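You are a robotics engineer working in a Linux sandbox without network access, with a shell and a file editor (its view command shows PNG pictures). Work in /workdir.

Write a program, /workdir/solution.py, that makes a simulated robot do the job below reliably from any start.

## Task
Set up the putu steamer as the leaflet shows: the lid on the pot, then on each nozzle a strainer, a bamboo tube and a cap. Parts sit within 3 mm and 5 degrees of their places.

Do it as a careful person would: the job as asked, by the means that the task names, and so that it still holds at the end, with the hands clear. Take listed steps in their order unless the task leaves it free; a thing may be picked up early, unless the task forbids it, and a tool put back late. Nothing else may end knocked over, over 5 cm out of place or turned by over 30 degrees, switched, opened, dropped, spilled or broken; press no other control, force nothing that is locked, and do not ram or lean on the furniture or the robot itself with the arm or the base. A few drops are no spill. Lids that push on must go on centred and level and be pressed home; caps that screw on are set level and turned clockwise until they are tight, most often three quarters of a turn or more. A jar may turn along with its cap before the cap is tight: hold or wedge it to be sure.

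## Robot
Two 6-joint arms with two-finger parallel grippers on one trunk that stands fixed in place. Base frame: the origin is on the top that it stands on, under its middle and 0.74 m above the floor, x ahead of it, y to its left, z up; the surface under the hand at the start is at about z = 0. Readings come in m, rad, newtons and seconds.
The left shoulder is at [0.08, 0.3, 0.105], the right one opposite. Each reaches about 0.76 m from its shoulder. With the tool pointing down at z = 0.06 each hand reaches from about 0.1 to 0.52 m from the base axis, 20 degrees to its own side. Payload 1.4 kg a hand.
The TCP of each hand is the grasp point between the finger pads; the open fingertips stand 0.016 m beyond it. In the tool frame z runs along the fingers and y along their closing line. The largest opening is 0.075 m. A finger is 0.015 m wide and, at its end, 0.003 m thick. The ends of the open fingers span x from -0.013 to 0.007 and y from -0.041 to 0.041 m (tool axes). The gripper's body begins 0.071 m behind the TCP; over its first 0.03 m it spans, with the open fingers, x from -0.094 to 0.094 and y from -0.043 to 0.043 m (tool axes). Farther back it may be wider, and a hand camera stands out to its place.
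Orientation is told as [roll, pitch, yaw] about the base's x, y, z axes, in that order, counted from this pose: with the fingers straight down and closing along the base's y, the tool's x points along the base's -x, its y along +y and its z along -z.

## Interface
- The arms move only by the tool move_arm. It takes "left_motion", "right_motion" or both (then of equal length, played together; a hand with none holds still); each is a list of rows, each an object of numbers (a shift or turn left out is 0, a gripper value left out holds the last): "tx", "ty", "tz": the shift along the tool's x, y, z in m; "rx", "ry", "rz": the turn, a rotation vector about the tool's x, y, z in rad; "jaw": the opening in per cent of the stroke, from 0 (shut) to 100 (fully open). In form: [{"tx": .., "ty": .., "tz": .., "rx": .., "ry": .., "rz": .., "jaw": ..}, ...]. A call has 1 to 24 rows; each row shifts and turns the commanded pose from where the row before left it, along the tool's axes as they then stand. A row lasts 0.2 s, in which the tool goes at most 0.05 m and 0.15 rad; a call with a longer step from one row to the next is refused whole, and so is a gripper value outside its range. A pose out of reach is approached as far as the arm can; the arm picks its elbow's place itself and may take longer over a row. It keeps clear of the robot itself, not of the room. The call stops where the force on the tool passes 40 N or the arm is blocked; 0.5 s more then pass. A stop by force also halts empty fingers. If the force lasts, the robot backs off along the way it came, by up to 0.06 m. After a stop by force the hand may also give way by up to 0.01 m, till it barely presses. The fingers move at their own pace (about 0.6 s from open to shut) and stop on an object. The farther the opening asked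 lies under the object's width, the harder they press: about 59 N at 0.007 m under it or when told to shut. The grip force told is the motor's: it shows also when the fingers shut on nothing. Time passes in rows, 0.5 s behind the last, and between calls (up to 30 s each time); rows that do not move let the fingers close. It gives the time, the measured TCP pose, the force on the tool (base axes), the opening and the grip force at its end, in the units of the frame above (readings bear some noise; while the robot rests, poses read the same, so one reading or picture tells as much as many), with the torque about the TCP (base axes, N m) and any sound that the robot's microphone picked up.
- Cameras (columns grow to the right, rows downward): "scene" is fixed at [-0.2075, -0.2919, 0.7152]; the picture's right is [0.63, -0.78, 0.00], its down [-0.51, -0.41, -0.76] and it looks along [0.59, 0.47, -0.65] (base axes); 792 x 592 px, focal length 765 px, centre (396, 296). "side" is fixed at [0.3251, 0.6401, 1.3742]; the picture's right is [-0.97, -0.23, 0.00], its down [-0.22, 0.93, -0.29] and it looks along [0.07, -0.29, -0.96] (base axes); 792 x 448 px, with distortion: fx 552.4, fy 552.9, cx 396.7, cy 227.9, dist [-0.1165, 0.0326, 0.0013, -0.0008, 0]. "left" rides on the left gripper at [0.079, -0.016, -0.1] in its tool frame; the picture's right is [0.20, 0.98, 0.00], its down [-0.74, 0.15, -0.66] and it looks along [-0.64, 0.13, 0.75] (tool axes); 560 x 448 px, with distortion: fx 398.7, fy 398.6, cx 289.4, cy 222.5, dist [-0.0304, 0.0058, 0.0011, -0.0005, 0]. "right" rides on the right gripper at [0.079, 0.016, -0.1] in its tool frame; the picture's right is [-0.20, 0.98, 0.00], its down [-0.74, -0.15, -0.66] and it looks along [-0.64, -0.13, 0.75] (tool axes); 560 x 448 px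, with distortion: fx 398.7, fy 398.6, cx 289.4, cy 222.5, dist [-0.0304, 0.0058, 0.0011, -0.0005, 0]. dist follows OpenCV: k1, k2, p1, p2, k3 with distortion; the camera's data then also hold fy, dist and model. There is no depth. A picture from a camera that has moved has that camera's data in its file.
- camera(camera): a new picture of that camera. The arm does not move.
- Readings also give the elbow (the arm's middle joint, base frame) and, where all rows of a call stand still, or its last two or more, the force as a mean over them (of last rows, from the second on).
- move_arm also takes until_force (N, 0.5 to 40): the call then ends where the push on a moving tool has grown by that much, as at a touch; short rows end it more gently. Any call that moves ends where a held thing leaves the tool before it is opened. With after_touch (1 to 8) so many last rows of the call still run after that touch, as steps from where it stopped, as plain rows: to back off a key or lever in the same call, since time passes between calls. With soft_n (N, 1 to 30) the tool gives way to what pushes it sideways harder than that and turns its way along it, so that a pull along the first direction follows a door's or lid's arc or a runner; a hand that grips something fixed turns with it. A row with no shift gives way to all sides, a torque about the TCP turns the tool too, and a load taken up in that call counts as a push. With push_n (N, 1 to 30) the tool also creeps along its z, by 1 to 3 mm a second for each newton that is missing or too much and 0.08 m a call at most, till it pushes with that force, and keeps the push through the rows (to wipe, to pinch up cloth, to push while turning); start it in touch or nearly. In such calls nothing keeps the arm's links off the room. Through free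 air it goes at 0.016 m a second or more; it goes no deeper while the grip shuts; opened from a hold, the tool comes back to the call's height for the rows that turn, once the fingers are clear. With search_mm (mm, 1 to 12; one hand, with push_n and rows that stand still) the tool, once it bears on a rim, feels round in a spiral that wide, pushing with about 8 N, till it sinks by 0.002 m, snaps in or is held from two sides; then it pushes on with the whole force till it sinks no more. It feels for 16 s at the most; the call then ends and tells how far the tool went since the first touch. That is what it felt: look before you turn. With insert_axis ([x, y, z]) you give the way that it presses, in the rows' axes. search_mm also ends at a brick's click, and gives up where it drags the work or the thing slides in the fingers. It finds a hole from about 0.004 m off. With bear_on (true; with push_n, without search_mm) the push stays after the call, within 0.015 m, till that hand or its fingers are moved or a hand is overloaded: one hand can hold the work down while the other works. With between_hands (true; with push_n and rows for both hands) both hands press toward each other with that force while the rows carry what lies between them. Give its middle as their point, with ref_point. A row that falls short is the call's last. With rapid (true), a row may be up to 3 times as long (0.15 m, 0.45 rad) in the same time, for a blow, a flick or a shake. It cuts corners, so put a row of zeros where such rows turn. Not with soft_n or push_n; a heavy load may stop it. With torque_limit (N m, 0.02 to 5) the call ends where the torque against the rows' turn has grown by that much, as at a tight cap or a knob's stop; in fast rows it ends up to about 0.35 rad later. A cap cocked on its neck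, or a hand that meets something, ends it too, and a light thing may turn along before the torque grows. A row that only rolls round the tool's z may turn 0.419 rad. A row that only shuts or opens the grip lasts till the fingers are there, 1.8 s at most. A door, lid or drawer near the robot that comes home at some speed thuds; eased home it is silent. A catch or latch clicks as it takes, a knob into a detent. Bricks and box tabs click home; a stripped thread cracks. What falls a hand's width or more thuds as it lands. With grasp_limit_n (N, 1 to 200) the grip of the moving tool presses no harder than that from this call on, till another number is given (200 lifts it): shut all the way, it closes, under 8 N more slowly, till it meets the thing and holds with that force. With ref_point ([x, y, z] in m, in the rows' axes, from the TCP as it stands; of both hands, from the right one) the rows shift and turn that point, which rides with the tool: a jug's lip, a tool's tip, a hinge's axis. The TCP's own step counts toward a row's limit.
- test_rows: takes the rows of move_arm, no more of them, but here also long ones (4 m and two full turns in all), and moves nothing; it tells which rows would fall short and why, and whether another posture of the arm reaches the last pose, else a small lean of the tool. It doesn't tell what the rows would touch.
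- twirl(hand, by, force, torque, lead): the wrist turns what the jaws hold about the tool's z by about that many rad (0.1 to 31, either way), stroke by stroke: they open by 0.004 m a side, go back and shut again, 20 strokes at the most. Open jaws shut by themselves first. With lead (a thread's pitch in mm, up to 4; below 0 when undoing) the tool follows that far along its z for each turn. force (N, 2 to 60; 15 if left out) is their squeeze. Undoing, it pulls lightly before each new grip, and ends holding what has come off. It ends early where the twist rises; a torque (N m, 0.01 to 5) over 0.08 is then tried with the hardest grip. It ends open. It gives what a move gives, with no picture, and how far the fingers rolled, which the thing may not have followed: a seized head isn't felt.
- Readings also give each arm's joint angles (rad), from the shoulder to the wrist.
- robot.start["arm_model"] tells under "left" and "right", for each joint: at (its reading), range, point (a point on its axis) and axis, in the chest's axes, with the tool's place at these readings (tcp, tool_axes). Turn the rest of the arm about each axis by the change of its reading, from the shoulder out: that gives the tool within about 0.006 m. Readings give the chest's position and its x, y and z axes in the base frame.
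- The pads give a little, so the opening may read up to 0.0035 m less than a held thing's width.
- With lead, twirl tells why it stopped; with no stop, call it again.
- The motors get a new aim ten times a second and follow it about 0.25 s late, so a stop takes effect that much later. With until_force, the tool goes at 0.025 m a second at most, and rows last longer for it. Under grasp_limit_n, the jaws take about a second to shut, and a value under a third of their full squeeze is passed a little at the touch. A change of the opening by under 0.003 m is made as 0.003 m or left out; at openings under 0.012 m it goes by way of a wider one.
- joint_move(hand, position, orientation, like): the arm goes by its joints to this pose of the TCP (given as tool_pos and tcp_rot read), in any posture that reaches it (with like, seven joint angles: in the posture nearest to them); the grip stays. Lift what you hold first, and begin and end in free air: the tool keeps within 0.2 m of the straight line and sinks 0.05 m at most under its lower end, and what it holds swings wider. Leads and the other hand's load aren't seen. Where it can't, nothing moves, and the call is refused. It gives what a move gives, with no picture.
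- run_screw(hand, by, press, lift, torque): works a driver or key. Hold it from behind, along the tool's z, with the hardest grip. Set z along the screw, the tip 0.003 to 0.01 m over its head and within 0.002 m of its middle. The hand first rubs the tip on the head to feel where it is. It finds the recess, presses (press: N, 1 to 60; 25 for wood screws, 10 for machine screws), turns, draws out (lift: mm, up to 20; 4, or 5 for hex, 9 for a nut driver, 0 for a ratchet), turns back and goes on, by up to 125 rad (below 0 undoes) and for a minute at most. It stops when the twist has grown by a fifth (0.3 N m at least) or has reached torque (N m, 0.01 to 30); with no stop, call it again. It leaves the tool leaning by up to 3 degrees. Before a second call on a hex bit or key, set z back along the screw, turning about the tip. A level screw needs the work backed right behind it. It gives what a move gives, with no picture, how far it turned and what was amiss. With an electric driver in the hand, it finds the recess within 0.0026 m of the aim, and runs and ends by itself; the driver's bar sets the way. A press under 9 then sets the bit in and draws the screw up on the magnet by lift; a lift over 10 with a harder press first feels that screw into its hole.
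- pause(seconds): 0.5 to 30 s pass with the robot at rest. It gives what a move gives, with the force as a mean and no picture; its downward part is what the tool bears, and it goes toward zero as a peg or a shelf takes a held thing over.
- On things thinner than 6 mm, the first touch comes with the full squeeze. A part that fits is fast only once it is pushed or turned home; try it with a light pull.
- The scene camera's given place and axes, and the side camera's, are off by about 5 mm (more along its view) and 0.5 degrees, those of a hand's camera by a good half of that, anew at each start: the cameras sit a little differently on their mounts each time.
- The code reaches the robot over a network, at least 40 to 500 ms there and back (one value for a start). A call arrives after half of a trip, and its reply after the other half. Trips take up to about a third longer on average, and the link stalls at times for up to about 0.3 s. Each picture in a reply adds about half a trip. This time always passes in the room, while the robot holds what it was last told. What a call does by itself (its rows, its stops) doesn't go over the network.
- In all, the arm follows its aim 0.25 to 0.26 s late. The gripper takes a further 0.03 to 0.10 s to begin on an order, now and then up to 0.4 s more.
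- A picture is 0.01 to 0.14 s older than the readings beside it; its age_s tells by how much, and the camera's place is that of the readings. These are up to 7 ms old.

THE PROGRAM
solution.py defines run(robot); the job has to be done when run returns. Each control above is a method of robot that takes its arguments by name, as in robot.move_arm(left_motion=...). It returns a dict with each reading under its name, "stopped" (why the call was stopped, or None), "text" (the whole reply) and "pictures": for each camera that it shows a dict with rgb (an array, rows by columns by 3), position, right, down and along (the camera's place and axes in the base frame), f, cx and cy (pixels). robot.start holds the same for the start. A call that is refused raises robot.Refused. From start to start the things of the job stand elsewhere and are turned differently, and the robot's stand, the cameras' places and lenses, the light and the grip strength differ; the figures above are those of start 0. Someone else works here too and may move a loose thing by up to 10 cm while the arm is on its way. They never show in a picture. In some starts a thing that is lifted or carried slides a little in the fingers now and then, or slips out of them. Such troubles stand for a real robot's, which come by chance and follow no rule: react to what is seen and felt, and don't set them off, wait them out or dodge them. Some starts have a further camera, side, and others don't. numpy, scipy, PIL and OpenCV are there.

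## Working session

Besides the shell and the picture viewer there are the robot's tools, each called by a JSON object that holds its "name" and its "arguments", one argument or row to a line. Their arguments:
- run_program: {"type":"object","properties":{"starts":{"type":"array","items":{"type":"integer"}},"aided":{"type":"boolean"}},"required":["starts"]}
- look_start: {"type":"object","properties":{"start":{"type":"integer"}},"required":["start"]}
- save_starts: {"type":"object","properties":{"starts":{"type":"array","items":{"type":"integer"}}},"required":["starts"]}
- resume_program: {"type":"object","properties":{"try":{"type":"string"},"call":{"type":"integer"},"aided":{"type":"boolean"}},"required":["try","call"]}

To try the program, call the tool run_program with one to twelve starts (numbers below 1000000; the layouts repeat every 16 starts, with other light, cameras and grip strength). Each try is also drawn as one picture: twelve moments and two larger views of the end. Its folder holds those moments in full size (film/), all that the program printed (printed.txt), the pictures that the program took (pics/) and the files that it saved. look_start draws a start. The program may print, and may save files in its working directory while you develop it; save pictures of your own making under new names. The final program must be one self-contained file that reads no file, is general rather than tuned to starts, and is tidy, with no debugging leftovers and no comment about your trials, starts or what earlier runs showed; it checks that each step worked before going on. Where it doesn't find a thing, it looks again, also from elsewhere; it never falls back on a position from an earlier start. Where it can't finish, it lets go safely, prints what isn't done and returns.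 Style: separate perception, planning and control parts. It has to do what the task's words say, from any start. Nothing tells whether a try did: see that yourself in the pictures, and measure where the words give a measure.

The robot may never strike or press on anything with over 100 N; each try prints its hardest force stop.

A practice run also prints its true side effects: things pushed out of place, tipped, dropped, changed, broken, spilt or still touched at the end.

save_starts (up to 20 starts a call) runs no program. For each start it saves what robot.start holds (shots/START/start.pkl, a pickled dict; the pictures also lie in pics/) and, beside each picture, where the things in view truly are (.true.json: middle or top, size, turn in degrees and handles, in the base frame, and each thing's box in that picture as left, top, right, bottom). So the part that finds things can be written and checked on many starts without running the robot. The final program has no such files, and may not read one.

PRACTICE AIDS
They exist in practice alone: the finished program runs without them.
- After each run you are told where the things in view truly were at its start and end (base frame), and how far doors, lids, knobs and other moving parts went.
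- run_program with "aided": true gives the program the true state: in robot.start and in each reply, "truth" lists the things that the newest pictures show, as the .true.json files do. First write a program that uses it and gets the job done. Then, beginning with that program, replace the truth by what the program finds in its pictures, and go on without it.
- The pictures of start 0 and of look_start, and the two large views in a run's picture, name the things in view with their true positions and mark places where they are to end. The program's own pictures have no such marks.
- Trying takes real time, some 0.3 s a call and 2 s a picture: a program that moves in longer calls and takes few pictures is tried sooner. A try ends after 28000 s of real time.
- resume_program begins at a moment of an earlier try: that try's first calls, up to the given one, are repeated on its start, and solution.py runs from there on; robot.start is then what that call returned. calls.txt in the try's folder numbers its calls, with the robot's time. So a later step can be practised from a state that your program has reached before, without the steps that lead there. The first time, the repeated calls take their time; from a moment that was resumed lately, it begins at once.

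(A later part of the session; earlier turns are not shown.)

```bash
cd /workdir/dev; cat src/g_view.py src/g_wsight.py
```

```text
# ======================================================================================================
# Perception: finding and following the things in a picture
# ======================================================================================================

COLOURS = {  # log(red / green) and log(blue / green), counted from those of the table top
    "table": ((0.02, 0), (-0.15, -0.05)),
    "grey": ((0.31, 0.03), (0.37, -0.12), (0.47, -0.02)),
    "bamboo": ((0.36, -0.55), (0.37, -0.75), (0.4, -1.0), (0.3, -1.3)),
    "brass": ((0.54, -0.68), (0.58, -0.95), (0.6, -1.25)),
    "wood": ((0.66, -0.22), (0.75, -0.36), (0.87, -0.62))}
LIKENESS = {"bamboo": {"brass": 0.5}, "brass": {"bamboo": 0.5}}
GROUND = np.stack(np.meshgrid(np.arange(-0.1, 0.95, 4 * MM), np.arange(-0.6, 0.85, 4 * MM), [0.0]), -1).reshape(-1, 3)
GROUND = GROUND[np.hypot(GROUND[:, 0] - 0.06, np.abs(GROUND[:, 1]) - 0.3) < 0.85]
SEARCH_GRID = GROUND[(np.rint(GROUND[:, :2] / (4 * MM)) % 8 == 0).all(axis=1) & (GROUND[:, 0] > 0.05)] + [0, 0, 0.01]
WORK_AREA = SEARCH_GRID[np.linalg.norm(SEARCH_GRID - [0.35, 0.2, 0], axis=1) < 0.33]

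Perch = collections.namedtuple("Perch", "level tilt height")  # a height to rest at; the spreads in degrees and mm
ON_TABLE, ON_LID, ASKEW = Perch(0.0, 0.1, 0.3), Perch(0.082, 7, 5), (Perch(0.01, 9, 15), Perch(0.06, 7, 10))


class Palette:
    """Sorts one camera's pixels by colour, taking the table top as the measure of its colour cast."""

    def __init__(self):
        self.samples = np.tile([-0.34, -0.07], (5, 1))

    def sort(self, picture, bare):
        """The index of each pixel's colour; `bare` are pixels that should show the table top."""
        levels = np.log(picture.smooth + 4)
        hues = levels[..., ::2] - levels[..., 1:2]
        shown = hues[bare[:, 1].astype(int), bare[:, 0].astype(int)]
        self.samples = np.vstack([self.samples, shown[shown[:, 0] < -0.16]])[-2000:]
        some = self.samples[::len(self.samples) // 300 + 1]
        crowded = some[(cdist(some, self.samples) < 0.06).sum(axis=1).argmax()]
        table = np.median(self.samples[np.linalg.norm(self.samples - crowded, axis=1) < 0.08], axis=0)
        hues = hues - table.astype(np.float32)
        gaps = [np.minimum.reduce([(hues[..., 0] - a) ** 2 + (hues[..., 1] - b) ** 2 for a, b in shades])
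                for shades in COLOURS.values()]
        return np.argmin(gaps, axis=0)


def patch_points(part, frames):
    """Points that a camera sees inside and just outside the coloured patch of a part at these poses in its frame."""
    angles = DEG * np.array([0, 35, 65, 82, 90, 98, 115, 145, 180, -145, -115, -98, -90, -82, -65, -35])
    low, high = part.patch
    eye = inverse(frames)[..., :3, 3]
    rise = np.clip(-2 * np.cos(angles), -0.5, 0.5) * np.sign(eye[..., 2:] - (low + high) / 2)
    around = angles + bearing(eye)[..., None]

    def ring(radius, span):
        return carry(frames, np.stack([radius * np.cos(around), radius * np.sin(around),
                                       (low + high) / 2 + span * rise], axis=-1))

    inside = [ring(0.8 * part.radius, 0.95 * (high - low)), ring(0.4 * part.radius, 0.5 * (high - low))]
    sideways = 1 - np.abs(unit(eye)[..., 2:])
    return np.concatenate(inside, axis=-2), ring(1.05 * part.radius + 5 * MM, high - low + 16 * MM * sideways ** 2)


class View:
    """One picture set in the world, which it updates."""

    def __init__(self, world, name, picture, palette):
        self.world, self.name, self.picture = world, name, picture
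        self.arm = world.arms.get(name)
        self.fits = {}
        self.robot = [(Beads(STAND_BEADS), np.eye(4), 8 * MM)]
        for arm in world.arms.values():
            if arm is not self.arm:
                self.robot.append((arm.beads(), np.eye(4), 12 * MM))
        ground = carry(inverse(self.camera()), WORK_AREA)
        pixels = picture.project(ground)
        self.classes = palette.sort(picture, pixels[picture.contains(pixels) & ~self.hider()(ground)])

    def camera(self, state=None):
        return self.world.camera(self.name, state)

    def covers(self, without):
        """All that may be in the way of the camera: shapes, their poses and their margins."""
        covers = self.robot + [(shape, frame, 1.5 * MM if isinstance(shape, Part) else 10 * MM)
                               for shape, frame in self.world.bodies(without)]
        if self.arm:
            shapes = self.arm.model.fingers(self.arm.opening) + [PALM]
            covers += [(shape, self.arm.tool(), 1 * MM) for shape in shapes]
        return covers

    def hider(self, without=(), around=None, reach=0.0):
        """A test for which points in the camera's frame are covered; it is quicker near a given place."""
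        camera = self.camera()
        covers = [(shape, inverse(frame) @ camera, margin) for shape, frame, margin in self.covers(without)]
        if around is not None:
            covers = [(shape, lens, margin) for shape, lens, margin in covers
                      if shape.hides(carry(lens, around[None]), lens[:3, 3], margin + reach)[0]]

        def hidden(points):
            near = points.reshape(-1, 3) - 4 * MM * unit(points.reshape(-1, 3))
            found = np.zeros(len(near), bool)
            for shape, lens, margin in covers:
                found |= shape.hides(carry(lens, near), lens[:3, 3], margin)
            return found.reshape(points.shape[:-1])
        return hidden

    def shows(self, colour, points):
        """How like a colour the pixels of some points in the camera's frame are, from 0 to 1."""
        alike = {colour: 1.0, **LIKENESS.get(colour, {})}
        pixels = np.rint(self.picture.project(points)).astype(int)
        rows, columns = pixels[..., 1].clip(0, self.picture.height - 1), pixels[..., 0].clip(0, self.picture.width - 1)
        return np.array([alike.get(name, 0.0) for name in COLOURS])[self.classes[rows, columns]]

    def share(self, colour, points, hidden=None):
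        """For each group of points, the share that is in view and the share of these that shows a colour."""
        seen = self.picture.contains(self.picture.project(points))
        if hidden:
            seen = seen & ~hidden(points)
        return seen.mean(axis=-1), (seen * self.shows(colour, points)).sum(axis=-1) / (seen.sum(axis=-1) + 0.1)

    def brightness(self, points):
        return sample(self.picture.smooth[..., 1], self.picture.project(points).reshape(-1, points.shape[-2], 2))

    # --- following known things ---

    def expect(self, thing):
        """A thing's pose in the camera's frame, its covariance, and how far off it may be at the most."""
        expected, doubt = self.world.belief.predict(lambda states: inverse(self.camera(states)) @ thing.frame(states))
        return expected, doubt, 3 * np.sqrt(np.linalg.eigvalsh(doubt[3:, 3:])[-1])

    def match(self, part, expected, doubt, hidden):
        """A part's fit near a pose, if edges and colour bear it out."""
        fit = self.last = Tracker(self.picture, part, hidden).fit(expected, doubt)
        in_view, coloured = self.share(part.colour, patch_points(part, fit.frame)[0], hidden)
        good = fit.support > part.support and fit.count >= 20 and in_view > 0.25
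        return fit if good and coloured > np.clip(1.6 - 2 * fit.support, 0.15, 0.55) else None

    def follow(self, thing):
        """Looks for a thing where it should be. Tells whether it is "seen", "gone", "missed" or "hidden"."""
        part = thing.part
        expected, doubt, scatter = self.expect(thing)
        middle = carry(expected, part.middle)
        twins = [np.linalg.norm(other.position - thing.position) for other in self.world.of(part) if other is not thing]
        if (middle[2] < 0.02 or not self.picture.contains(self.picture.project(middle), -150)
                or scatter > max(0.7 * min(twins, default=1.0), part.radius)):
            return "hidden"
        hidden = self.hider([thing], middle, np.hypot(part.radius, part.height / 2) + scatter)
        if self.share(part.colour, patch_points(part, expected)[0], hidden)[0] < 0.15:
            return "hidden"
        fit = self.match(part, expected, doubt, hidden)
        if fit and (thing.confirmed or fit.support > part.support + 0.1) and self.take(thing, fit):
            return "seen"
        in_view, coloured = self.share(part.colour, patch_points(part, expected)[0], hidden)
        if in_view > 0.5 and coloured < 0.15 and scatter < 1.2 * part.radius:
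            return "gone"
        return "missed" if in_view > 0.75 and middle[2] < 0.45 else "hidden"

    def take(self, thing, fit):
        """Lets a fit correct the thing's pose and the camera's, once a hand's camera has seen the thing."""
        def miss(states):
            return step_between(fit.frame, inverse(self.camera(states)) @ thing.frame(states))

        if self.arm or thing.confirmed:
            information = fit.information / (1 + fit.count / 150)
            if not any(self.world.belief.observe(miss, trust * information, gate=40) for trust in (1, 0.15)):
                return False
            if not thing.confirmed:
                self.world.footprints.append(thing.position)
            thing.confirmed = True
        if self.arm and not thing.seat and self.other_side_up(thing, fit):
            thing.put(thing.frame() @ thing.part.overturn, spreads(0.5, 0.01, 1, 0.5), thing.carrier)
        self.fits[thing] = fit
        return True

    def other_side_up(self, thing, fit):
        """Whether a clear view of a thing's upper face belies what was taken for its top, the face with the holes."""
        part, lean = thing.part, lean_of(thing.frame())
        if not len(part.spots) or abs(np.sin(lean)) > 0.3:
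            return False
        frame = fit.frame @ part.overturn if thing.fallen else fit.frame
        face, hidden = carry(frame, part.spots), self.hider([thing])
        clear = (part.radius * self.picture.focal[0] / face[0, 2] > 23 and self.share(part.colour, face, hidden)[0] > 0.8
                 and unit(inverse(frame)[:3, 3] - part.spots[0])[2] > 0.45)
        return clear and thing.fallen == bool(Tracker(self.picture, part, hidden).match_spots(frame))

    def measure_seat(self):
        """Finds out from the open fingers how the hand's camera really sits."""
        def tool(states):
            return inverse(self.arm.lens(states))

        fingers = Wire(FINGER_EDGES * [1, self.arm.model.sign, 1])
        fit = Tracker(self.picture, fingers, lambda points: np.zeros(len(points), bool)).fit(
            *self.world.belief.predict(tool))
        if fit.support > 0.75:
            doubt = inverse(fit.information + 1e-6 * np.eye(6)) + np.diag(np.square(spreads(0.2, 0.2, 0.4, 0.4)))
            self.arm.fingers_seen = self.world.belief.observe(lambda states: step_between(fit.frame, tool(states)),
                                                              inverse(doubt), gate=40)

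    # --- finding new things ---

    def candidates(self, part, level, lean, unseen):
        """Poses with a lean, at a height, in which the part covers a patch of its colour and outline in the
        picture; each with a score, the best first."""
        world, camera = self.world, self.camera()
        lens, hidden = inverse(camera), self.hider(unseen)
        yaws = [0.0] if abs(np.sin(lean)) < 0.1 else DEG * np.arange(0, 360, 20)
        attitudes = part.resting([0, 0, 0], turn_about(2, yaws) @ turn_about(1, lean))
        height = carry(attitudes[0], [0, 0, part.patch.mean()])[2]
        feet = GROUND[::1 if part.radius < 0.05 else 3] + [0, 0, level]
        if level and part is not LID:
            feet = feet[np.linalg.norm(feet - world.of(POT)[0].position, axis=1) < np.hypot(LID.radius, level)]
        tops = carry(lens, feet + [0, 0, height])
        keep = camera[2, 3] - level - height > 0.3 * np.linalg.norm(tops, axis=1)
        keep &= self.picture.contains(self.picture.project(tops)) & (self.shows(part.colour, tops) > 0)
        feet = feet[keep][~hidden(tops[keep])]
        if world.leaflet is not None:
            feet = feet[LEAFLET.distance(carry(inverse(world.leaflet), feet + [0, 0, height])) > 0.5 * part.radius]
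        feet = feet[::len(feet) * len(yaws) // 20000 + 1]
        frames = shifted(attitudes, feet[:, None]).reshape(-1, 4, 4)
        inside, outside = patch_points(part, lens @ frames)
        rough = self.share(part.colour, inside)[1] - 0.6 * self.share(part.colour, outside)[1]
        order = [index for index in np.argsort(-rough)[:600] if rough[index] > 0.42]
        frames, inside, outside = frames[order], inside[order], outside[order]
        in_view, coloured = self.share(part.colour, inside, hidden)
        around, spilt = self.share(part.colour, outside, hidden)
        ground = self.share("table", outside, hidden)[1] + (level > 0) * self.share("grey", outside, hidden)[1]
        scores = (coloured - spilt + 0.1 * in_view) * (in_view > 0.6) * (around > 0.5) * (ground > 0.35)
        middles, found = carry(frames, part.middle), []
        for index in np.argsort(-scores):
            alike = [other for other in found if flat_distance(middles[index], middles[other]) < 1.6 * part.radius]
            if scores[index] > 0.62 and (not alike or len(alike) == 1 and frames[index, :3, 2] @ frames[alike[0], :3, 2] < 0.3):
                found.append(index)
        return [(scores[index], frames[index]) for index in found[:(part.count + 2) * min(len(yaws), 2)]]

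    def knob_agrees(self, part, frame, hidden):
        """Tells the lid from the pot: the middle of the disc is in view, and dark on the lid alone."""
        if part not in (LID, POT):
            return True
        middle = carry(frame, np.vstack([circle(radius, 12) for radius in (0.008, 0.016, 0.024)]) + [0, 0, part.patch[1]])
        plate = self.brightness(carry(frame, circle(0.04, 24) + [0, 0, part.patch[1]]))
        dark = self.brightness(middle).min() / (np.median(plate) + 1)
        return self.share("grey", middle, hidden)[0] > 0.9 and (dark < 0.6) == (part is LID)

    def sightings(self, part, perch, lean, unseen):
        """Where the picture shows a part with a lean on a perch: how well it fits, the pose and the fit."""
        for score, frame in self.candidates(part, perch.level, lean, unseen):
            slack = 3 + 5 * np.linalg.norm(frame[:3, 3] - self.camera()[:3, 3]) + 40 * part.radius
            yaw = 28 if not part.round else 0.01 + 12 * abs(np.sin(lean))
            spread = spreads(perch.tilt + abs(np.sin(2 * lean)), yaw, slack, perch.height)
            guess = Thing(part, self.world.belief, frame, spread, self.world.scratch)
            expected, doubt, scatter = self.expect(guess)
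            if any(other not in unseen for other in self.rivals(guess, scatter)):
                continue
            hidden = self.hider(unseen, carry(expected, part.middle), np.hypot(part.radius, part.height / 2) + scatter)
            fit = self.match(part, expected, doubt, hidden)
            if fit and fit.support > part.support + 0.1 and self.knob_agrees(part, fit.frame, hidden):
                turned = yaw_of(self.camera() @ fit.frame @ inverse(frame))
                frame = part.resting(guess.position, turn_about(2, turned) @ frame[:3, :3])
                spread[2:5] = spreads(0, min(yaw, 5), 50 if self.arm else 2 * slack, 0)[2:5]
                yield fit.merit + 0.5 * score - perch.level, frame, spread, scatter, fit

    def rivals(self, thing, scatter):
        """The known things of a kind that are so close to one as to be the same."""
        part = thing.part
        return [other for other in self.world.of(part) if np.linalg.norm(
            carry(other.frame(), part.middle) - carry(thing.frame(), part.middle)) < max(part.radius, part.height / 2) + scatter / 2]

    def discover(self, part, perches, leans):
        """Adds the things of a kind that the picture shows and that aren't known yet."""
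        world = self.world
        unseen = [thing for thing in world.things if thing not in self.fits and not thing.carrier]
        found = [sighting for perch in perches for lean in leans for sighting in self.sightings(part, perch, lean, unseen)]
        for _, frame, spread, scatter, fit in sorted(found, key=lambda sighting: -sighting[0]):
            rivals = self.rivals(Thing(part, world.belief, frame, spread, world.scratch), scatter)
            middle = carry(fit.frame, part.middle)
            if any(other not in unseen for other in rivals) or any(
                    other.part is part and part.hides(carry(inverse(seen.frame), 1.5 * middle[None]), inverse(seen.frame)[:3, 3])[0]
                    for other, seen in self.fits.items()):
                continue
            if not self.arm and any(other.confirmed and not other.misses for other in rivals):
                for other in rivals:
                    other.misses += 1
                continue
            thing = Thing(part, world.belief, frame, spread)
            if self.take(thing, fit):
                world.things = [other for other in world.things if other not in rivals] + [thing]

    # --- the leaflet ---

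    def leaflet_scores(self, frames):
        """How well the leaflet's face at these poses covers print, with the table top before it."""
        corners = MM * LEAFLET_FACE
        shares = np.array(list(itertools.product(np.linspace(0.03, 0.97, 7), (0.04, 0.35, 0.65, 0.95))))
        face = corners[0] + shares @ [corners[1] - corners[0], corners[3] - corners[0]]
        front = np.linspace(corners[0], corners[1], 9) + [0, -0.02, 0]
        frames = inverse(self.camera()) @ frames
        face, front = carry(frames, face), carry(frames, front)
        in_view, bare = self.share("table", face)
        edges = cv2.blur(np.minimum(np.linalg.norm(self.picture.directions, axis=2), 0.3), (9, 9)) / 0.3
        printed = sample(edges, self.picture.project(face)).sum(axis=1) / (in_view * face.shape[1] + 6)
        facing = carry(inverse(frames), np.zeros(3)) @ np.cross(corners[1] - corners[0], corners[3] - corners[0]) > 0
        return (printed - 2 * bare + 0.5 * self.share("table", front)[1]) * facing * (in_view > 0.3)

    def find_leaflet(self):
        """The leaflet's pose and how well the picture bears it out; it stands facing the work."""
        places = np.array(list(itertools.product(np.arange(0.2, 0.95, 0.025), np.arange(-0.7, 0.8, 0.025), [0])))
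        inward = np.arctan2(0.15 - places[:, 1], 0.3 - places[:, 0]) + np.pi / 2
        frames = standing(places, inward + np.arange(-60, 61, 10)[:, None] * DEG).reshape(-1, 4, 4)
        frames = frames[np.argsort(-self.leaflet_scores(frames))[:40]]
        for size in (1.0, 0.5):
            steps = size * np.array(list(itertools.product((-0.02, 0, 0.02), (-0.012, 0, 0.012), (-0.08, 0, 0.08))))
            frames = (frames[:, None] @ standing(steps * [1, 1, 0], steps[:, 2])).reshape(-1, 4, 4)
            frames = frames[np.argsort(-self.leaflet_scores(frames))[:40]]
        best, lens = Fit(np.eye(4)), inverse(self.camera())
        doubt = np.diag(np.square([0.7 * DEG, 0.7 * DEG, 2.5 * DEG, 25 * MM, 12 * MM, 6 * MM]))
        tracker = Tracker(self.picture, LEAFLET_EDGES, self.hider([LEAFLET]))
        for frame in frames[::13]:
            fit = tracker.fit(lens @ frame, doubt)
            best = fit if fit.merit > best.merit else best
        found = self.camera() @ best.frame
        return standing(found[:3, 3] * [1, 1, 0], yaw_of(found)), best.merit


def rank(thing):
    return PARTS.index(thing.part)


class Sight:
    """Takes pictures and keeps the world up to date with them."""

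    def __init__(self, robot, world):
        self.robot, self.world = robot, world
        self.palettes = {name: Palette() for name in robot.start["pictures"]}
        self.leaflet_merit = 0.0
        self.upset = False
        self.promise = np.zeros(len(SEARCH_GRID))
        self.suspect([0.4, 0.1, 0], 0.3)

    def suspect(self, place, reach):
        """Marks the table around a place as worth searching."""
        self.promise += np.exp(-0.5 * (np.linalg.norm(SEARCH_GRID - place, axis=1) / reach) ** 2) / reach ** 2

    def look(self, name, reply=None):
        """Takes in a camera's picture, a new one unless a reply is given. Returns a verdict on each thing."""
        world, arm = self.world, self.world.arms.get(name)
        reply = reply or self.robot.camera(camera=name)
        picture = Picture(reply["pictures"][name])
        if arm:
            arm.note(picture.reported @ inverse(arm.mount))
        view = View(world, name, picture, self.palettes[name])
        if arm and not arm.fingers_seen and arm.opening > FULL_OPENING - 1 * MM:
            view.measure_seat()
        if not arm and self.leaflet_merit < 0.7:
            frame, merit = view.find_leaflet()
            if merit > max(self.leaflet_merit, 0.5):
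                world.leaflet, self.leaflet_merit = frame, merit
        hints = [thing for thing in world.things if self.upset and not thing.confirmed]
        verdicts = {thing: self.update(view, thing) for thing in sorted(world.things, key=rank) if thing not in hints}
        for part in PARTS:
            if not self.knows_all(part):
                view.discover(part, self.perches(part), [0.0, *part.falls] if self.upset else [0.0])
            verdicts.update({thing: self.update(view, thing) for thing in world.of(part) if thing in hints})
            self.weed(part, view)
        ground = carry(inverse(view.camera()), SEARCH_GRID)
        self.promise *= 1 - (0.7 if arm else 0.2) * view.share("table", ground[:, None], view.hider())[0] * (
            np.linalg.norm(ground, axis=1) < (0.5 if arm else 2))
        return verdicts

    def look_round(self):
        """Looks through all fixed cameras."""
        for name in self.world.fixed:
            self.look(name)

    def perches(self, part):
        """Where a part may be; once something has fallen, that isn't on the table alone."""
        if self.upset and part is LID:
            return [ON_TABLE, *ASKEW]
        return [ON_TABLE, ON_LID] if self.upset and any(lid.seat for lid in self.world.of(LID)) else [ON_TABLE]

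    def update(self, view, thing):
        """Follows a thing; where it doesn't fit, it may have been pushed a little or have slid in the fingers."""
        verdict = view.follow(thing)
        held = view.arm and thing.carrier is view.arm
        for scale in (1, 2.5) if held else (1,):
            if view.arm and (verdict == "missed" or held and verdict == "gone"):
                self.world.belief.fade(view.arm.offsets, 1, np.full(6, 0.1 * DEG))
                raised_up = thing.carrier or thing.position[2] > 5 * MM
                thing.loosen(*scale * np.array((7, 20, 5, 5) if raised_up else (0, 20, 8, 0)))
                verdict = view.follow(thing)
        if verdict == "seen" and (view.arm or not thing.carrier):
            thing.misses = 0
        elif verdict in ("missed", "gone"):
            thing.misses += 1
            if not thing.carrier and (verdict == "gone" or thing.misses > 3):
                self.lose(thing)
        return verdict

    def lose(self, thing):
        self.suspect(thing.position * [1, 1, 0], 0.1)
        self.world.forget(thing)

    def lose_fallen(self, thing):
        """Takes in that a thing has fallen: it may lie any way up, and may have pushed others."""
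        self.lose(thing)
        self.upset = True
        for other in self.world.things:
            if not other.carrier and other.part is not POT:
                other.loosen(0, 5, 4, 0)

    def knows_all(self, part):
        sure = [thing for thing in self.world.of(part) if thing.carrier or thing.confirmed and not thing.misses]
        return len(sure) >= part.count

    def weed(self, part, view):
        """Drops the sightings of a kind of part that are ruled out by surer ones."""
        sure = [thing for thing in self.world.of(part) if thing.carrier or thing.confirmed and thing in view.fits]
        for thing in self.world.loose(part):
            if thing not in sure and (len(sure) >= part.count or not thing.confirmed and self.knows_all(part)):
                self.world.forget(thing)
```

```bash
cd /workdir/dev; cat src/h_plan.py; cat hook.py
```

```text
# ======================================================================================================
# Planning
# ======================================================================================================

TABLE = "table"
TILTS = DEG * np.arange(-45, 56, 5)
HEADINGS = DEG * np.arange(-180, 180, 12)
ROOMY = 18 * MM
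CRUISE = 0.095
RAKE = 45 * MM
WALL = Solid(np.array(list(itertools.product((-1.5, 1.5), (0.12, 1), (-1, 2)))))


Plan = collections.namedtuple("Plan", "hand thing grip target")


def grip_pose(heading, tilt):
    """The tool's pose when the ends of its pads close about the z axis and reach down to the origin."""
    on_axis = -3 + 8 * np.clip(tilt / (45 * DEG), -1, 1)
    above_lowest = np.maximum((7 - on_axis) * np.sin(tilt), (-13 - on_axis) * np.sin(tilt))
    pad_end = MM * np.stack(np.broadcast_arrays(on_axis, 0, 16), axis=-1)
    return raised(pose(rotation=tool_rotation(heading, tilt)) @ pose(-pad_end), MM * above_lowest)


def upright_tilt(grip):
    """The tool's tilt at which a thing that it holds in this way stands upright."""
    return np.arctan2(-grip[..., 2, 0], -grip[..., 2, 2])


def backed_off(tool, handle):
    """The pose from which the open hand comes down on a part, and to which it leaves again."""
    way = [0, 0, 1] - tool[..., :3, 2]
    return shifted(tool, way / np.maximum(way[..., 2:], 1) * (handle.rise + 20 * MM))


def wide_opening(handle):
    return min(handle.width + 24 * MM, FULL_OPENING)


def narrow_opening(handle):
    return handle.width + 12 * MM


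class Trouble(Exception):
    """A step can't be done, or didn't go as planned."""


class Seat:
    """Where a part belongs: a pose on the thing that carries it.

    depth: how far the part sinks from where it could first touch; around: what else it comes close to.
    """

    headings = HEADINGS

    def __init__(self, base, offset, depth, around=(), nozzle=None):
        self.base, self.offset, self.depth, self.nozzle = base, pose(offset), depth, nozzle
        self.near = [base, *around]

    def frame(self):
        return self.base.frame() @ self.offset

    @property
    def place(self):
        return self.frame()[:3, 3]

    def tools(self, part, grips, headings):
        """The tool's poses that put a part, held in these ways, on the seat."""
        return self.frame() @ standing([0, 0, 0], headings) @ grips

    def miss(self, thing):
        """The level shift from the seat to a thing, the thing's height above it, and its lean."""
        local = inverse(self.frame()) @ thing.frame()
        return self.frame()[:3, :2] @ local[:2, 3], local[2, 3], lean_of(local)

    def bears(self, thing):
        """Whether a thing sits in the seat."""
        aside, height, lean = self.miss(thing)
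        if thing.part is LID:
            return np.linalg.norm(aside) < 15 * MM and abs(height) < 2.5 * MM and lean < 1.2 * DEG
        return np.linalg.norm(aside) < 3.5 * MM and abs(height) < 2.7 * MM and lean < 4 * DEG


class Spot:
    """A free place on the table, and the lean with which a part is to be put there."""

    near, depth = (TABLE,), 0.0

    def __init__(self, place, lean, headings=HEADINGS):
        self.place, self.lean, self.headings = place, lean, headings

    def tools(self, part, grips, headings):
        """The tool's poses that rest a part, held in these ways, on the spot or bring it as low as the fingers go."""
        first, second = (wrapped(upright_tilt(grips) + lean) for lean in (self.lean, -self.lean))
        turned = tool_rotation(headings, np.where(np.abs(first - 5 * DEG) < np.abs(second - 5 * DEG), first, second))
        tools = part.resting(self.place, turned @ inverse(grips)[..., :3, :3]) @ grips
        return raised(tools, np.maximum(2 * MM - carry(tools, FINGER_CORNERS[:4])[..., 2].min(axis=-1), 0))


class Planner:
    """Finds grips, viewpoints and ways for one arm that keep clear of all that is known."""

    def __init__(self, world, arm):
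        self.world, self.arm = world, arm
        self.chance = np.random.default_rng(0)
        self.whim = 0.0  # how much chance has a say in the choice of a grip
        self.failures = []  # the places at which this arm has failed since the job last got on

    def shuns(self, place):
        return sum(flat_distance(place, failure) < 15 * MM for failure in self.failures) >= 2

    def obstacles(self):
        """For each obstacle: its key, its shape, the pose of the room in its frame, and the margin to keep."""
        world = self.world
        found = [(thing, thing.part, inverse(thing.frame()), (3 if thing.confirmed else 20) * MM)
                 for thing in world.things if thing.carrier is not self.arm]
        found += [(arm, arm.beads(), np.eye(4), 25 * MM) for arm in world.arms.values() if arm is not self.arm]
        if world.leaflet is not None:
            found += [(shape, shape, inverse(world.leaflet), 12 * MM) for shape in (LEAFLET, WALL)]
        return found + [(None, Beads(STAND_BEADS), np.eye(4), 8 * MM)]

    def clearance(self, joints, opening, near=(), load=None, without=None):
        """The room to spare at each of many postures. The fingers may come close to the things in `near`, and
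        a load (its part and its poses in the tool's frame) may touch them."""
        centres, radii = self.arm.outline(joints, opening)
        index = np.arange(len(radii))
        fingers, hand = index < 2 * len(FINGER_BEADS), index < 2 * len(FINGER_BEADS) + len(self.arm.model.hand_beads)
        trunk = ~hand & (index < hand.sum() + 7)
        own = np.linalg.norm(centres[:, hand, None] - centres[:, None, trunk], axis=-1) - radii[trunk]
        least = (own.min(axis=-1) - radii[hand]).min(axis=-1) - 5 * MM
        carried = np.zeros(len(radii), bool)
        if load:
            spheres = load[0].beads()
            extra = carry(self.arm.tool(joints) @ load[1], spheres[:, :3])
            own = np.linalg.norm(extra[:, :, None] - centres[:, None, trunk], axis=-1) - radii[trunk]
            least = np.minimum(least, (own.min(axis=-1) - spheres[:, 3]).min(axis=-1) - 5 * MM)
            centres, radii = np.concatenate([centres, extra], axis=1), np.r_[radii, spheres[:, 3]]
            fingers, trunk = np.pad(fingers, (0, len(spheres))), np.pad(trunk, (0, len(spheres)))
            carried = np.pad(carried, (0, len(spheres)), constant_values=True)
        centres, radii, fingers, carried = centres[:, ~trunk], radii[~trunk], fingers[~trunk], carried[~trunk]
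        gaps = [(TABLE, centres[..., 2] - radii, 2 * MM)]
        gaps += [(key, shape.distance(carry(frame, centres)) - radii, margin)
                 for key, shape, frame, margin in self.obstacles() if key is not without or key is None]
        for key, gap, margin in gaps:
            spare = gap - margin
            if key in near:
                spare = np.where(carried | fingers & (gap > -0.5 * MM), np.inf, spare)
            least = np.minimum(least, spare.min(axis=-1))
        return least

    def worth(self, tools, opening, **options):
        """How good each of many rows of tool poses is for the arm: negative where it can't or mustn't take them."""
        joints = self.arm.solve(tools)
        leeway = self.arm.model.leeway(joints).min(axis=-1)
        scores = np.full(len(tools), -1.0)
        good = leeway > 0.03
        if good.any():
            if options.get("load"):
                part, grips = options["load"]
                options["load"] = part, np.repeat(np.broadcast_to(grips, (len(tools), 4, 4))[good], tools.shape[1], axis=0)
            room = self.clearance(joints[good].reshape(-1, 6), opening, **options).reshape(good.sum(), -1).min(axis=1)
            turned = np.abs(joints[good, 0, 4] - np.pi / 2) + 0.5 * np.abs(joints[good, 0, 5])
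            scores[good] = np.where(room < 0, -1, 0.5 + np.sqrt(np.clip(room / ROOMY, 0, 1))
                                    + np.sqrt(np.minimum(leeway[good] / 0.35, 1)) - 0.15 * turned)
        return scores

    def placings(self, thing, handle, target, grips, headings):
        """Tool poses that put a thing, held in these ways, on a seat or a spot, and their worth."""
        tools = target.tools(thing.part, grips, headings)
        options = dict(near=target.near, without=thing)
        going = self.worth(np.stack([tools, raised(tools, target.depth + 15 * MM)], axis=1), handle.width,
                           load=(thing.part, inverse(grips)), **options)
        leaving = self.worth(np.stack([tools, backed_off(tools, handle)], axis=1), narrow_opening(handle), **options)
        return tools, np.minimum(going, leaving)

    def pickings(self, thing, grips):
        """The worth of taking a thing from where it is in these ways; the camera should keep it in sight."""
        tools = thing.frame() @ grips
        start = backed_off(tools, thing.handle)
        way = np.stack([tools, blend(tools, start, 0.5), start, raised(tools, 25 * MM)], axis=1)
        near = [TABLE] + [other for other in self.world.things
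                          if other.part.distance(carry(inverse(other.frame()), thing.position)) < 12 * MM]
        scores = self.worth(way, wide_opening(thing.handle), near=near)
        scores[self.worth(raised(start, 35 * MM)[:, None], wide_opening(thing.handle)) < 0] = -1
        top = thing.position + [0, 0, 2 * thing.part.depth(thing.frame())]
        for poses, gain in ((start, 0.6), (tools, 0.3)):
            lenses, blocked = (poses @ self.arm.lens())[:, :3, 3], np.zeros(len(grips), bool)
            for shape, frame in self.world.bodies(near):
                blocked |= shape.hides(carry(inverse(frame), lenses), carry(inverse(frame), top), 8 * MM)
            scores += gain * (~blocked & (scores > 0))
        return scores

    @staticmethod
    def grips(thing):
        """The ways to hold a thing, as poses of the tool in its frame; the closing line crosses the thing's axis."""
        headings, tilts = (values.ravel() for values in np.meshgrid(HEADINGS, TILTS))
        if not thing.fallen:
            return raised(grip_pose(headings, tilts), thing.handle.height)
        frame = thing.frame()
        square = np.abs(np.sin(headings) * np.sin(lean_of(frame))) < 0.1
        ends = carry(frame, [0, 0, thing.handle.height])
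        ends[2] = max(ends[2] - 10 * MM, thing.position[2] + 2.5 * MM)
        return inverse(frame) @ shifted(grip_pose(headings[square] + bearing(frame[:3, 2]), tilts[square]), ends)

    def grip(self, thing, targets):
        """The best grip for taking a thing and putting it on the first target that allows one: its worth, the
        grip and the target; or None."""
        grips = self.grips(thing)
        taking = self.pickings(thing, grips)
        grips, taking = grips[taking > 0], taking[taking > 0]
        if not len(grips) or self.shuns(thing.position):
            return None
        taking += self.whim * self.chance.random(len(grips)) - 0.8 * np.arccos(-(thing.frame() @ grips)[:, 2, 2].clip(-1, 1))
        _, examples, kind = np.unique(np.rint(upright_tilt(grips) / (5 * DEG)), return_index=True, return_inverse=True)
        for target in [target for target in targets if not self.shuns(target.place)]:
            headings = np.tile(target.headings, len(examples))
            held = np.repeat(grips[examples], len(target.headings), axis=0)
            putting = self.placings(thing, thing.handle, target, held, headings)[1].reshape(len(examples), -1).max(axis=1)
            if putting.max() > 0:
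                scores = np.where(putting[kind] > 0, taking + putting[kind], -np.inf)
                return scores.max(), grips[scores.argmax()], target
        return None

    def room_for(self, thing, places):
        """The gap that a thing would leave to all others at these places on the table."""
        shapes = self.world.bodies([thing]) + [(Beads(STAND_BEADS), np.eye(4))]
        gaps = [shape.distance(carry(inverse(frame), places * [1, 1, 0] + [0, 0, 0.01])) for shape, frame in shapes]
        return np.min(gaps, axis=0) - thing.part.radius

    def free_places(self, thing, toward):
        """Free places for a thing, the nearest to a point first. They lie among the places where things have
        stood, and so on the table top."""
        hull = ConvexHull(np.array(self.world.footprints)[:, :2], qhull_options="QJ").equations
        places = SEARCH_GRID[(SEARCH_GRID[:, :2] @ hull[:, :2].T + hull[:, 2]).max(axis=1) < 0] * [1, 1, 0]
        room = self.room_for(thing, places)
        order = np.argsort(np.linalg.norm(places - toward, axis=1) - 3 * np.minimum(room, 0.06))
        return places[order[room[order] > 15 * MM]]

    def handiness(self, thing, places):
        """How well a thing could be taken at some places: with room around it, and not too far from an arm."""
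        reach = np.min([np.linalg.norm((places - arm.model.origin)[..., :2], axis=-1)
                        for arm in self.world.arms.values()], axis=0)
        return np.minimum(self.room_for(thing, places), 0.06) - np.maximum(np.abs(reach - 0.35) - 0.2, 0)

    def raking(self, thing):
        """Four poses in which the shut fingers come down beside a thing and move it to a handier place; or None."""
        hooks, frame = thing.part.hooks, thing.frame()
        if abs(np.sin(lean_of(frame))) > 0.3 or self.shuns(thing.position):
            return None
        hook, heading, tilt, sway, roll = (values.ravel() for values in np.meshgrid(
            np.arange(len(hooks)), DEG * np.arange(0, 360, 10), DEG * np.arange(-54, 55, 6),
            DEG * np.arange(-50, 51, 25), [-np.pi / 2, np.pi / 2]))
        behind = carry(standing([0, 0, 0], heading), [1, 0, 0])
        rotations = turn(sway[:, None] * behind) @ tool_rotation(heading, tilt) @ turn_about(2, roll)
        rims = carry(standing(thing.position, yaw_of(frame)), hooks[:, [0, 1, 3]])
        tools = pose(rims[hook] + (hooks[hook, 2:3] + 7 * MM) * behind, rotations) @ pose(MM * np.array([3, 0, -16]))
        goals, drawn = thing.position - RAKE * behind, shifted(tools, -RAKE * behind)
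        gains = (self.handiness(thing, goals) - self.handiness(thing, thing.position)) / RAKE
        useful = (gains > 0.3) & (self.room_for(thing, goals) > 5 * MM) & (rotations[:, 2, 2] < -0.55)
        ways = np.stack([raised(tools, 20 * MM), tools, drawn, raised(drawn, 30 * MM)], axis=1)[useful]
        scores = np.minimum(self.worth(ways[:, :2], 0.0, near=[TABLE, thing]),
                            self.worth(ways[:, 2:], 0.0, near=[TABLE], without=thing))
        if scores.max(initial=-1) < 0:
            return None
        merits = scores + (gains - 2 * np.abs(tilt) - 2 * np.abs(sway))[useful]
        return ways[np.argmax(np.where(scores > 0, merits, -np.inf))]

    def viewpoint(self, targets, weights):
        """The posture, well above the table, from which the hand's camera best sees some points, and how well
        it sees each of them."""
        arm, count = self.arm, 4000
        swing, out = self.chance.uniform(-1.5, 1.5, count), self.chance.uniform(0.15, 0.6, count)
        places = np.c_[out * np.cos(swing), out * np.sin(swing), self.chance.uniform(0.02, 0.22, count)]
        joints = arm.solve(pose(arm.model.origin + places, tool_rotation(swing + self.chance.normal(0, 0.6, count),
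                                                                         self.chance.uniform(-0.1, 0.8, count))))
        joints = joints[arm.model.leeway(joints) > 0.1]
        cameras = arm.tool(joints) @ arm.lens()
        seen = carry(inverse(cameras), targets)
        distance = np.linalg.norm(seen, axis=-1)
        slant = np.abs(seen[..., :2]) / np.maximum(seen[..., 2:], 1e-3) / [0.62, 0.48]
        steepness = (cameras[:, None, 2, 3] - targets[:, 2]) / distance
        quality = (np.clip(4 * (1 - slant.max(axis=-1)), 0, 1) * np.clip(4 * (steepness - 0.3), 0, 1)
                   * np.clip((0.6 - distance) / 0.3, 0, 1))
        effort = 1 - 0.04 * np.abs(joints - arm.joints).sum(axis=1)
        best = np.argsort(-quality @ weights * effort)[:400]
        best = best[(self.clearance(joints[best], arm.opening) > ROOMY)
                    & (self.headroom(joints[best], arm.opening) > CRUISE + 10 * MM)][:30]
        scores = []
        for index in best:
            covers = [(shape, arm.tool(joints[index])) for shape in arm.model.fingers(arm.opening) + [PALM]]
            for shape, frame in covers + self.world.bodies():
                points, eye = carry(inverse(frame), targets), carry(inverse(frame), cameras[index, :3, 3])
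                quality[index] *= ~shape.hides(points, eye, 5 * MM) | (shape.distance(points) < 6 * MM)
            scores.append(quality[index] @ weights * effort[index])
        if max(scores, default=0) <= 0:
            raise Trouble(f"the {arm.side} hand finds no place to look from")
        return joints[best[np.argmax(scores)]], quality[best[np.argmax(scores)]]

    def headroom(self, joints, opening, load=None):
        """How high the hand and its load are above the table at each of many postures."""
        centres, radii = self.arm.outline(joints, opening)
        least = (centres[..., 2] - radii)[:, :2 * len(FINGER_BEADS) + len(self.arm.model.hand_beads)].min(axis=1)
        return np.minimum(least, (self.arm.tool(joints) @ load[1])[:, 2, 3]) if load else least

    def route(self, goal, opening):
        """Postures from the present one to a goal between which the joints can move evenly, and whether the
        way is roomy. The hand climbs over the work and keeps its distance, as far as there is such a way."""
        held = self.world.held(self.arm)
        load = held and (held.part, held.local())
        ends = np.array([self.arm.joints, goal])
        rooms, heights = self.clearance(ends, opening, load=load), self.headroom(ends, opening, load)
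        tips = self.arm.tool(ends)[:, :3, 3]

        def clear(joints, climb, widening):
            away = self.arm.tool(joints)[:, None, :3, 3] - tips
            floor = heights - 5 * MM + climb * np.maximum(np.linalg.norm(away[..., :2], axis=-1) - 0.04, 0)
            wanted = np.minimum(rooms, widening * ROOMY) - 3 * MM + 0.2 * widening * np.linalg.norm(away, axis=-1)
            return ((self.headroom(joints, opening, load) >= np.minimum(floor.min(axis=1), CRUISE))
                    & (self.clearance(joints, opening, load=load) >= np.minimum(wanted.min(axis=1), widening * ROOMY)))

        nodes = np.vstack([ends, self.waypoints(*ends)])
        for demands in ((1.0, 1.0), (0.0, 1.0), (0.0, 0.25)):
            postures = shortest_way(nodes, lambda joints: clear(joints, *demands))
            if postures is not None:
                return postures, demands[1] == 1
        raise Trouble(f"the {self.arm.side} arm finds no clear way")

    def waypoints(self, start, goal):
        """Postures above, around and between two others."""
        found, count = [], 50
        for posture in (start, (start + goal) / 2, goal):
            tool = self.arm.tool(posture)
            rises = self.chance.uniform(0.01, 0.2, (count, 1))
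            shifts = rises * ([0, 0, 1] + self.chance.normal(size=(count, 3)) * 0.4)
            turns = 4 * rises * self.chance.random((count, 1)) * -tool[:3, 1] * self.chance.integers(2, size=(count, 1))
            found += [self.arm.solve(pose(tool[:3, 3] + shifts, turn(turns) @ tool[:3, :3])),
                      self.arm.solve(raised(tool, rises[:6, 0])), posture + self.chance.normal(size=(count, 6)) * 2.5 * rises]
        joints = np.vstack(found)
        joints = joints[self.arm.model.leeway(joints) > 0.05]
        return joints[self.arm.tool(joints)[:, 2, 2] < -0.15]


def shortest_way(nodes, clear):
    """A way from the first of some postures to the second by way of others, or None; `clear` tests postures."""
    @functools.cache
    def passable(first, last):
        return clear(np.linspace(nodes[first], nodes[last], 3 + int(np.abs(nodes[last] - nodes[first]).max() / 0.03))).all()

    if passable(0, 1):
        return nodes[:2]
    nodes = nodes[clear(nodes) | (np.arange(len(nodes)) < 2)]
    lengths = cdist(*[nodes * [1.5, 1.5, 1.2, 0.7, 0.6, 0.4]] * 2)
    costs = 0.05 + lengths + 0.5 * lengths ** 2
    for _ in range(200):
        totals, onward = dijkstra(costs, indices=1, return_predecessors=True)
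        if np.isinf(totals[0]):
            break
        way = [0]
        while way[-1] != 1:
            way.append(onward[way[-1]])
        blocked = [pair for pair in zip(way, way[1:]) if not passable(*pair)]
        if not blocked:
            short = [0]
            while short[-1] != 1:
                short.append(next(node for node in way[::-1] if passable(short[-1], node)))
            return nodes[short]
        for first, last in blocked:
            costs[first, last] = costs[last, first] = 0
    return None


# ---------------- development hook ----------------
import pickle as _pk, io as _io, time as _tm, traceback as _tb, os as _os
_CONST={n:globals()[n] for n in ('POT','LID','STRAINER','TUBE','CAP','LEAFLET')}
class _P(_pk.Pickler):
    def persistent_id(s,o):
        if isinstance(o,type) and globals().get(o.__name__) is o and o.__module__==World.__module__: return o.__name__
        for n,v in _CONST.items():
            if o is v: return n
def _dumps(o):
    b=_io.BytesIO(); _P(b).dump(o); return b.getvalue()
_NOSIDE=False
_L={'f':None,'n':0,'t':0,'truth':[],'calls':0}
def _log(*a): print(*a,file=_L['f'],flush=True)
_NAME={'putu pot':POT,'nozzle lid':LID,'brass strainer':STRAINER,'bamboo tube':TUBE,'wooden cap':CAP}
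def _v(x,k=1e3,n=1): return '['+' '.join(f'{a*k:.{n}f}' for a in np.ravel(x))+']'
class _R:
    def __init__(s,r):
        s.r=r; s.start=r.start; s.Refused=r.Refused
        if _NOSIDE: s.start=dict(r.start,pictures={k:v for k,v in r.start['pictures'].items() if k!='side'})
    def __getattr__(s,name):
        def f(**k):
            _L['calls']+=1; r=getattr(s.r,name)(**k)
            if 'time_s' in r: _L['t']=r['time_s']
            if name=='camera': _L['truth']=r.get('truth',[])
            _L['reply']=r
            return r
        return f
def _err(th):
    c=carry(th.frame(),th.part.middle); T=[t for t in _L['truth'] if _NAME.get(t['name']) is th.part]
    if not T: return ''
    t=min(T,key=lambda t:np.linalg.norm(c-t['centre'])); return _v(c-t['centre'],n=0)+(f"t{t['tilt']:.0f}" if t.get('tilt') else '')
_look=Sight.look
def _look2(s,name,reply=None):
    if reply is None: reply=s.robot.camera(camera=name)
    else: _L['truth']=s.robot.start.get('truth',[])
    data=reply['pictures'][name]
    _L['n']+=1; _L['v']=[]; t0=_tm.process_time()
    open(f"looks/{_L['n']:03d}.pkl",'wb').write(_dumps(dict(name=name,data=data,world=s.world,palettes=s.palettes,truth=_L['truth'],merit=s.leaflet_merit,sight={k:v for k,v in s.__dict__.items() if k!='robot'})))
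    old=list(s.world.things); r=_look(s,name,reply)
    _log(f"  #{_L['n']} {name} c{_L['calls']} {_tm.process_time()-t0:.1f}s",*[f'{a}{_err(th) if r.get(th)=="seen" else ""}' for th,a in _L['v']],*[f'NEW:{th.part.name[:3]}{_v(th.position,1,2)}{"L%.0f"%(lean_of(th.frame())/DEG) if lean_of(th.frame())>.05 else ""}{_err(th)}' for th in s.world.things if th not in old],*[f'DEL:{th.part.name[:3]}{_v(th.position,1,2)}' for th in old if th not in s.world.things])
    return r
Sight.look=_look2
_follow=View.follow
def _follow2(s,th):
    s.last=None; s.world.belief.surprise=-1; r=_follow(s,th); f=s.last
    if f is not None and (r!='hidden' or s.arm and f.count>20) or r=='gone':
        _L['v'].append((th,f"{th.part.name[:3]}{'*' if isinstance(th.carrier,Arm) else ''}:{'' if r=='seen' else r.upper()}"+(f"{f.support:.2f}"+(f"s{f.spots}" if f.spots else '')+(f"x{s.world.belief.surprise:.0f}" if s.world.belief.surprise>15 else '') if f else '')))
    return r
View.follow=_follow2
_call=Hand.call
_DROP={}
_D={'th':None,'n':0,'rng':None}
def _drop(s,control,k):
    th=s.planner.world.held(s.arm); key=s.arm.side+'_motion'
    if not th or not s.arm.load or control!='move_arm' or not _DROP.get(th.part.name) or th.fallen: return None
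    if _D['th'] is not th: _D.update(th=th,n=int(_D['rng'].integers(8,42)))
    rows=k[key]
    if _D['n']>=len(rows): _D['n']-=len(rows); return None
    i=_D['n']; rows=[dict(r) for r in rows[:i+3]]+[{}]; rows[i]['jaw']=min(100,100*(s.arm.opening+.008)/.075); _DROP[th.part.name]-=1; _D['th']=None
    _call(s,control,**{key:rows[:24]}); _call(s,control,**{key:[{'jaw':0}]}); s.told=None; _log('INJECTED DROP',th.part.name)
    return 'the held thing left the tool (test)'
def _call2(s,control,**k):
    r=_drop(s,control,k) or _call(s,control,**k); a=s.arm; rows=k.get(a.side+'_motion',[]); rp=_L['reply']
    e='' if s.told is None else _v((a.model.tool(s.order(a.joints)-s.trim)-a.model.tool(s.told-s.trim))[:3,3])
    T=a.tool(); _log(f"    c{_L['calls']} {_L['t']:.0f}s {a.side[0]} {control[0]}{len(rows)} at{_v(T[:3,3],n=1)} t{np.degrees(np.arctan2(-T[2,0],-T[2,2])):.0f} err{e} F{_v(rp[a.side+'_wrist_force'],1,0)} gap{a.opening*1e3:.1f}",r or '')
    return r
Hand.call=_call2
_miss=Seat.miss
def _miss2(s,th):
    r=_miss(s,th)
    if not th.seat and np.linalg.norm(r[0])<.03: _log(f'      miss {_v((inverse(standing(s.frame()[:3,3]))@th.frame())[:3,3])} lean {r[2]/DEG:.1f}')
    return r
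Seat.miss=_miss2
def _wrap(cls,name):
    f=getattr(cls,name)
    def g(s,*a,**k):
        _log(f"{name}",*[f'{x.part.name}{_v(x.position,1,3)}' for x in a if isinstance(x,Thing)],*[x.name for x in a if isinstance(x,Part)],*[f'seat{x.nozzle}' for x in a if isinstance(x,Seat)],*[f'spot{_v(x.place,1,2)}L{x.lean/DEG:.0f}' for x in a if isinstance(x,Spot)],f"(cpu {_tm.process_time()-_L['t0']:.0f})")
        return f(s,*a,**k)
    setattr(cls,name,g)
for _n,_f in list(Job.__dict__.items()):
    if callable(_f) and _n not in ('__init__','placed','next_step','check','watch','do','grips','direct_plan','survey','switch_to','step','audit','undone','onward_plan','handy_places','carry_out','bring','let_go','forget_failures','trying_at') and not isinstance(_f,staticmethod): _wrap(Job,_n)
_init=Trouble.__init__
def _init2(s,*a): _init(s,*a); _log('TROUBLE',*a)
Trouble.__init__=_init2
_run=run
def run(robot):
    _os.makedirs('looks',exist_ok=True); _L.update(f=open('log.txt','w'),n=0,calls=0,t0=_tm.process_time())
    _D['rng']=np.random.default_rng(int(robot.start['pictures']['scene']['rgb'].sum()))
    try: _run(_R(robot))
    except BaseException: _log(_tb.format_exc()); raise
```

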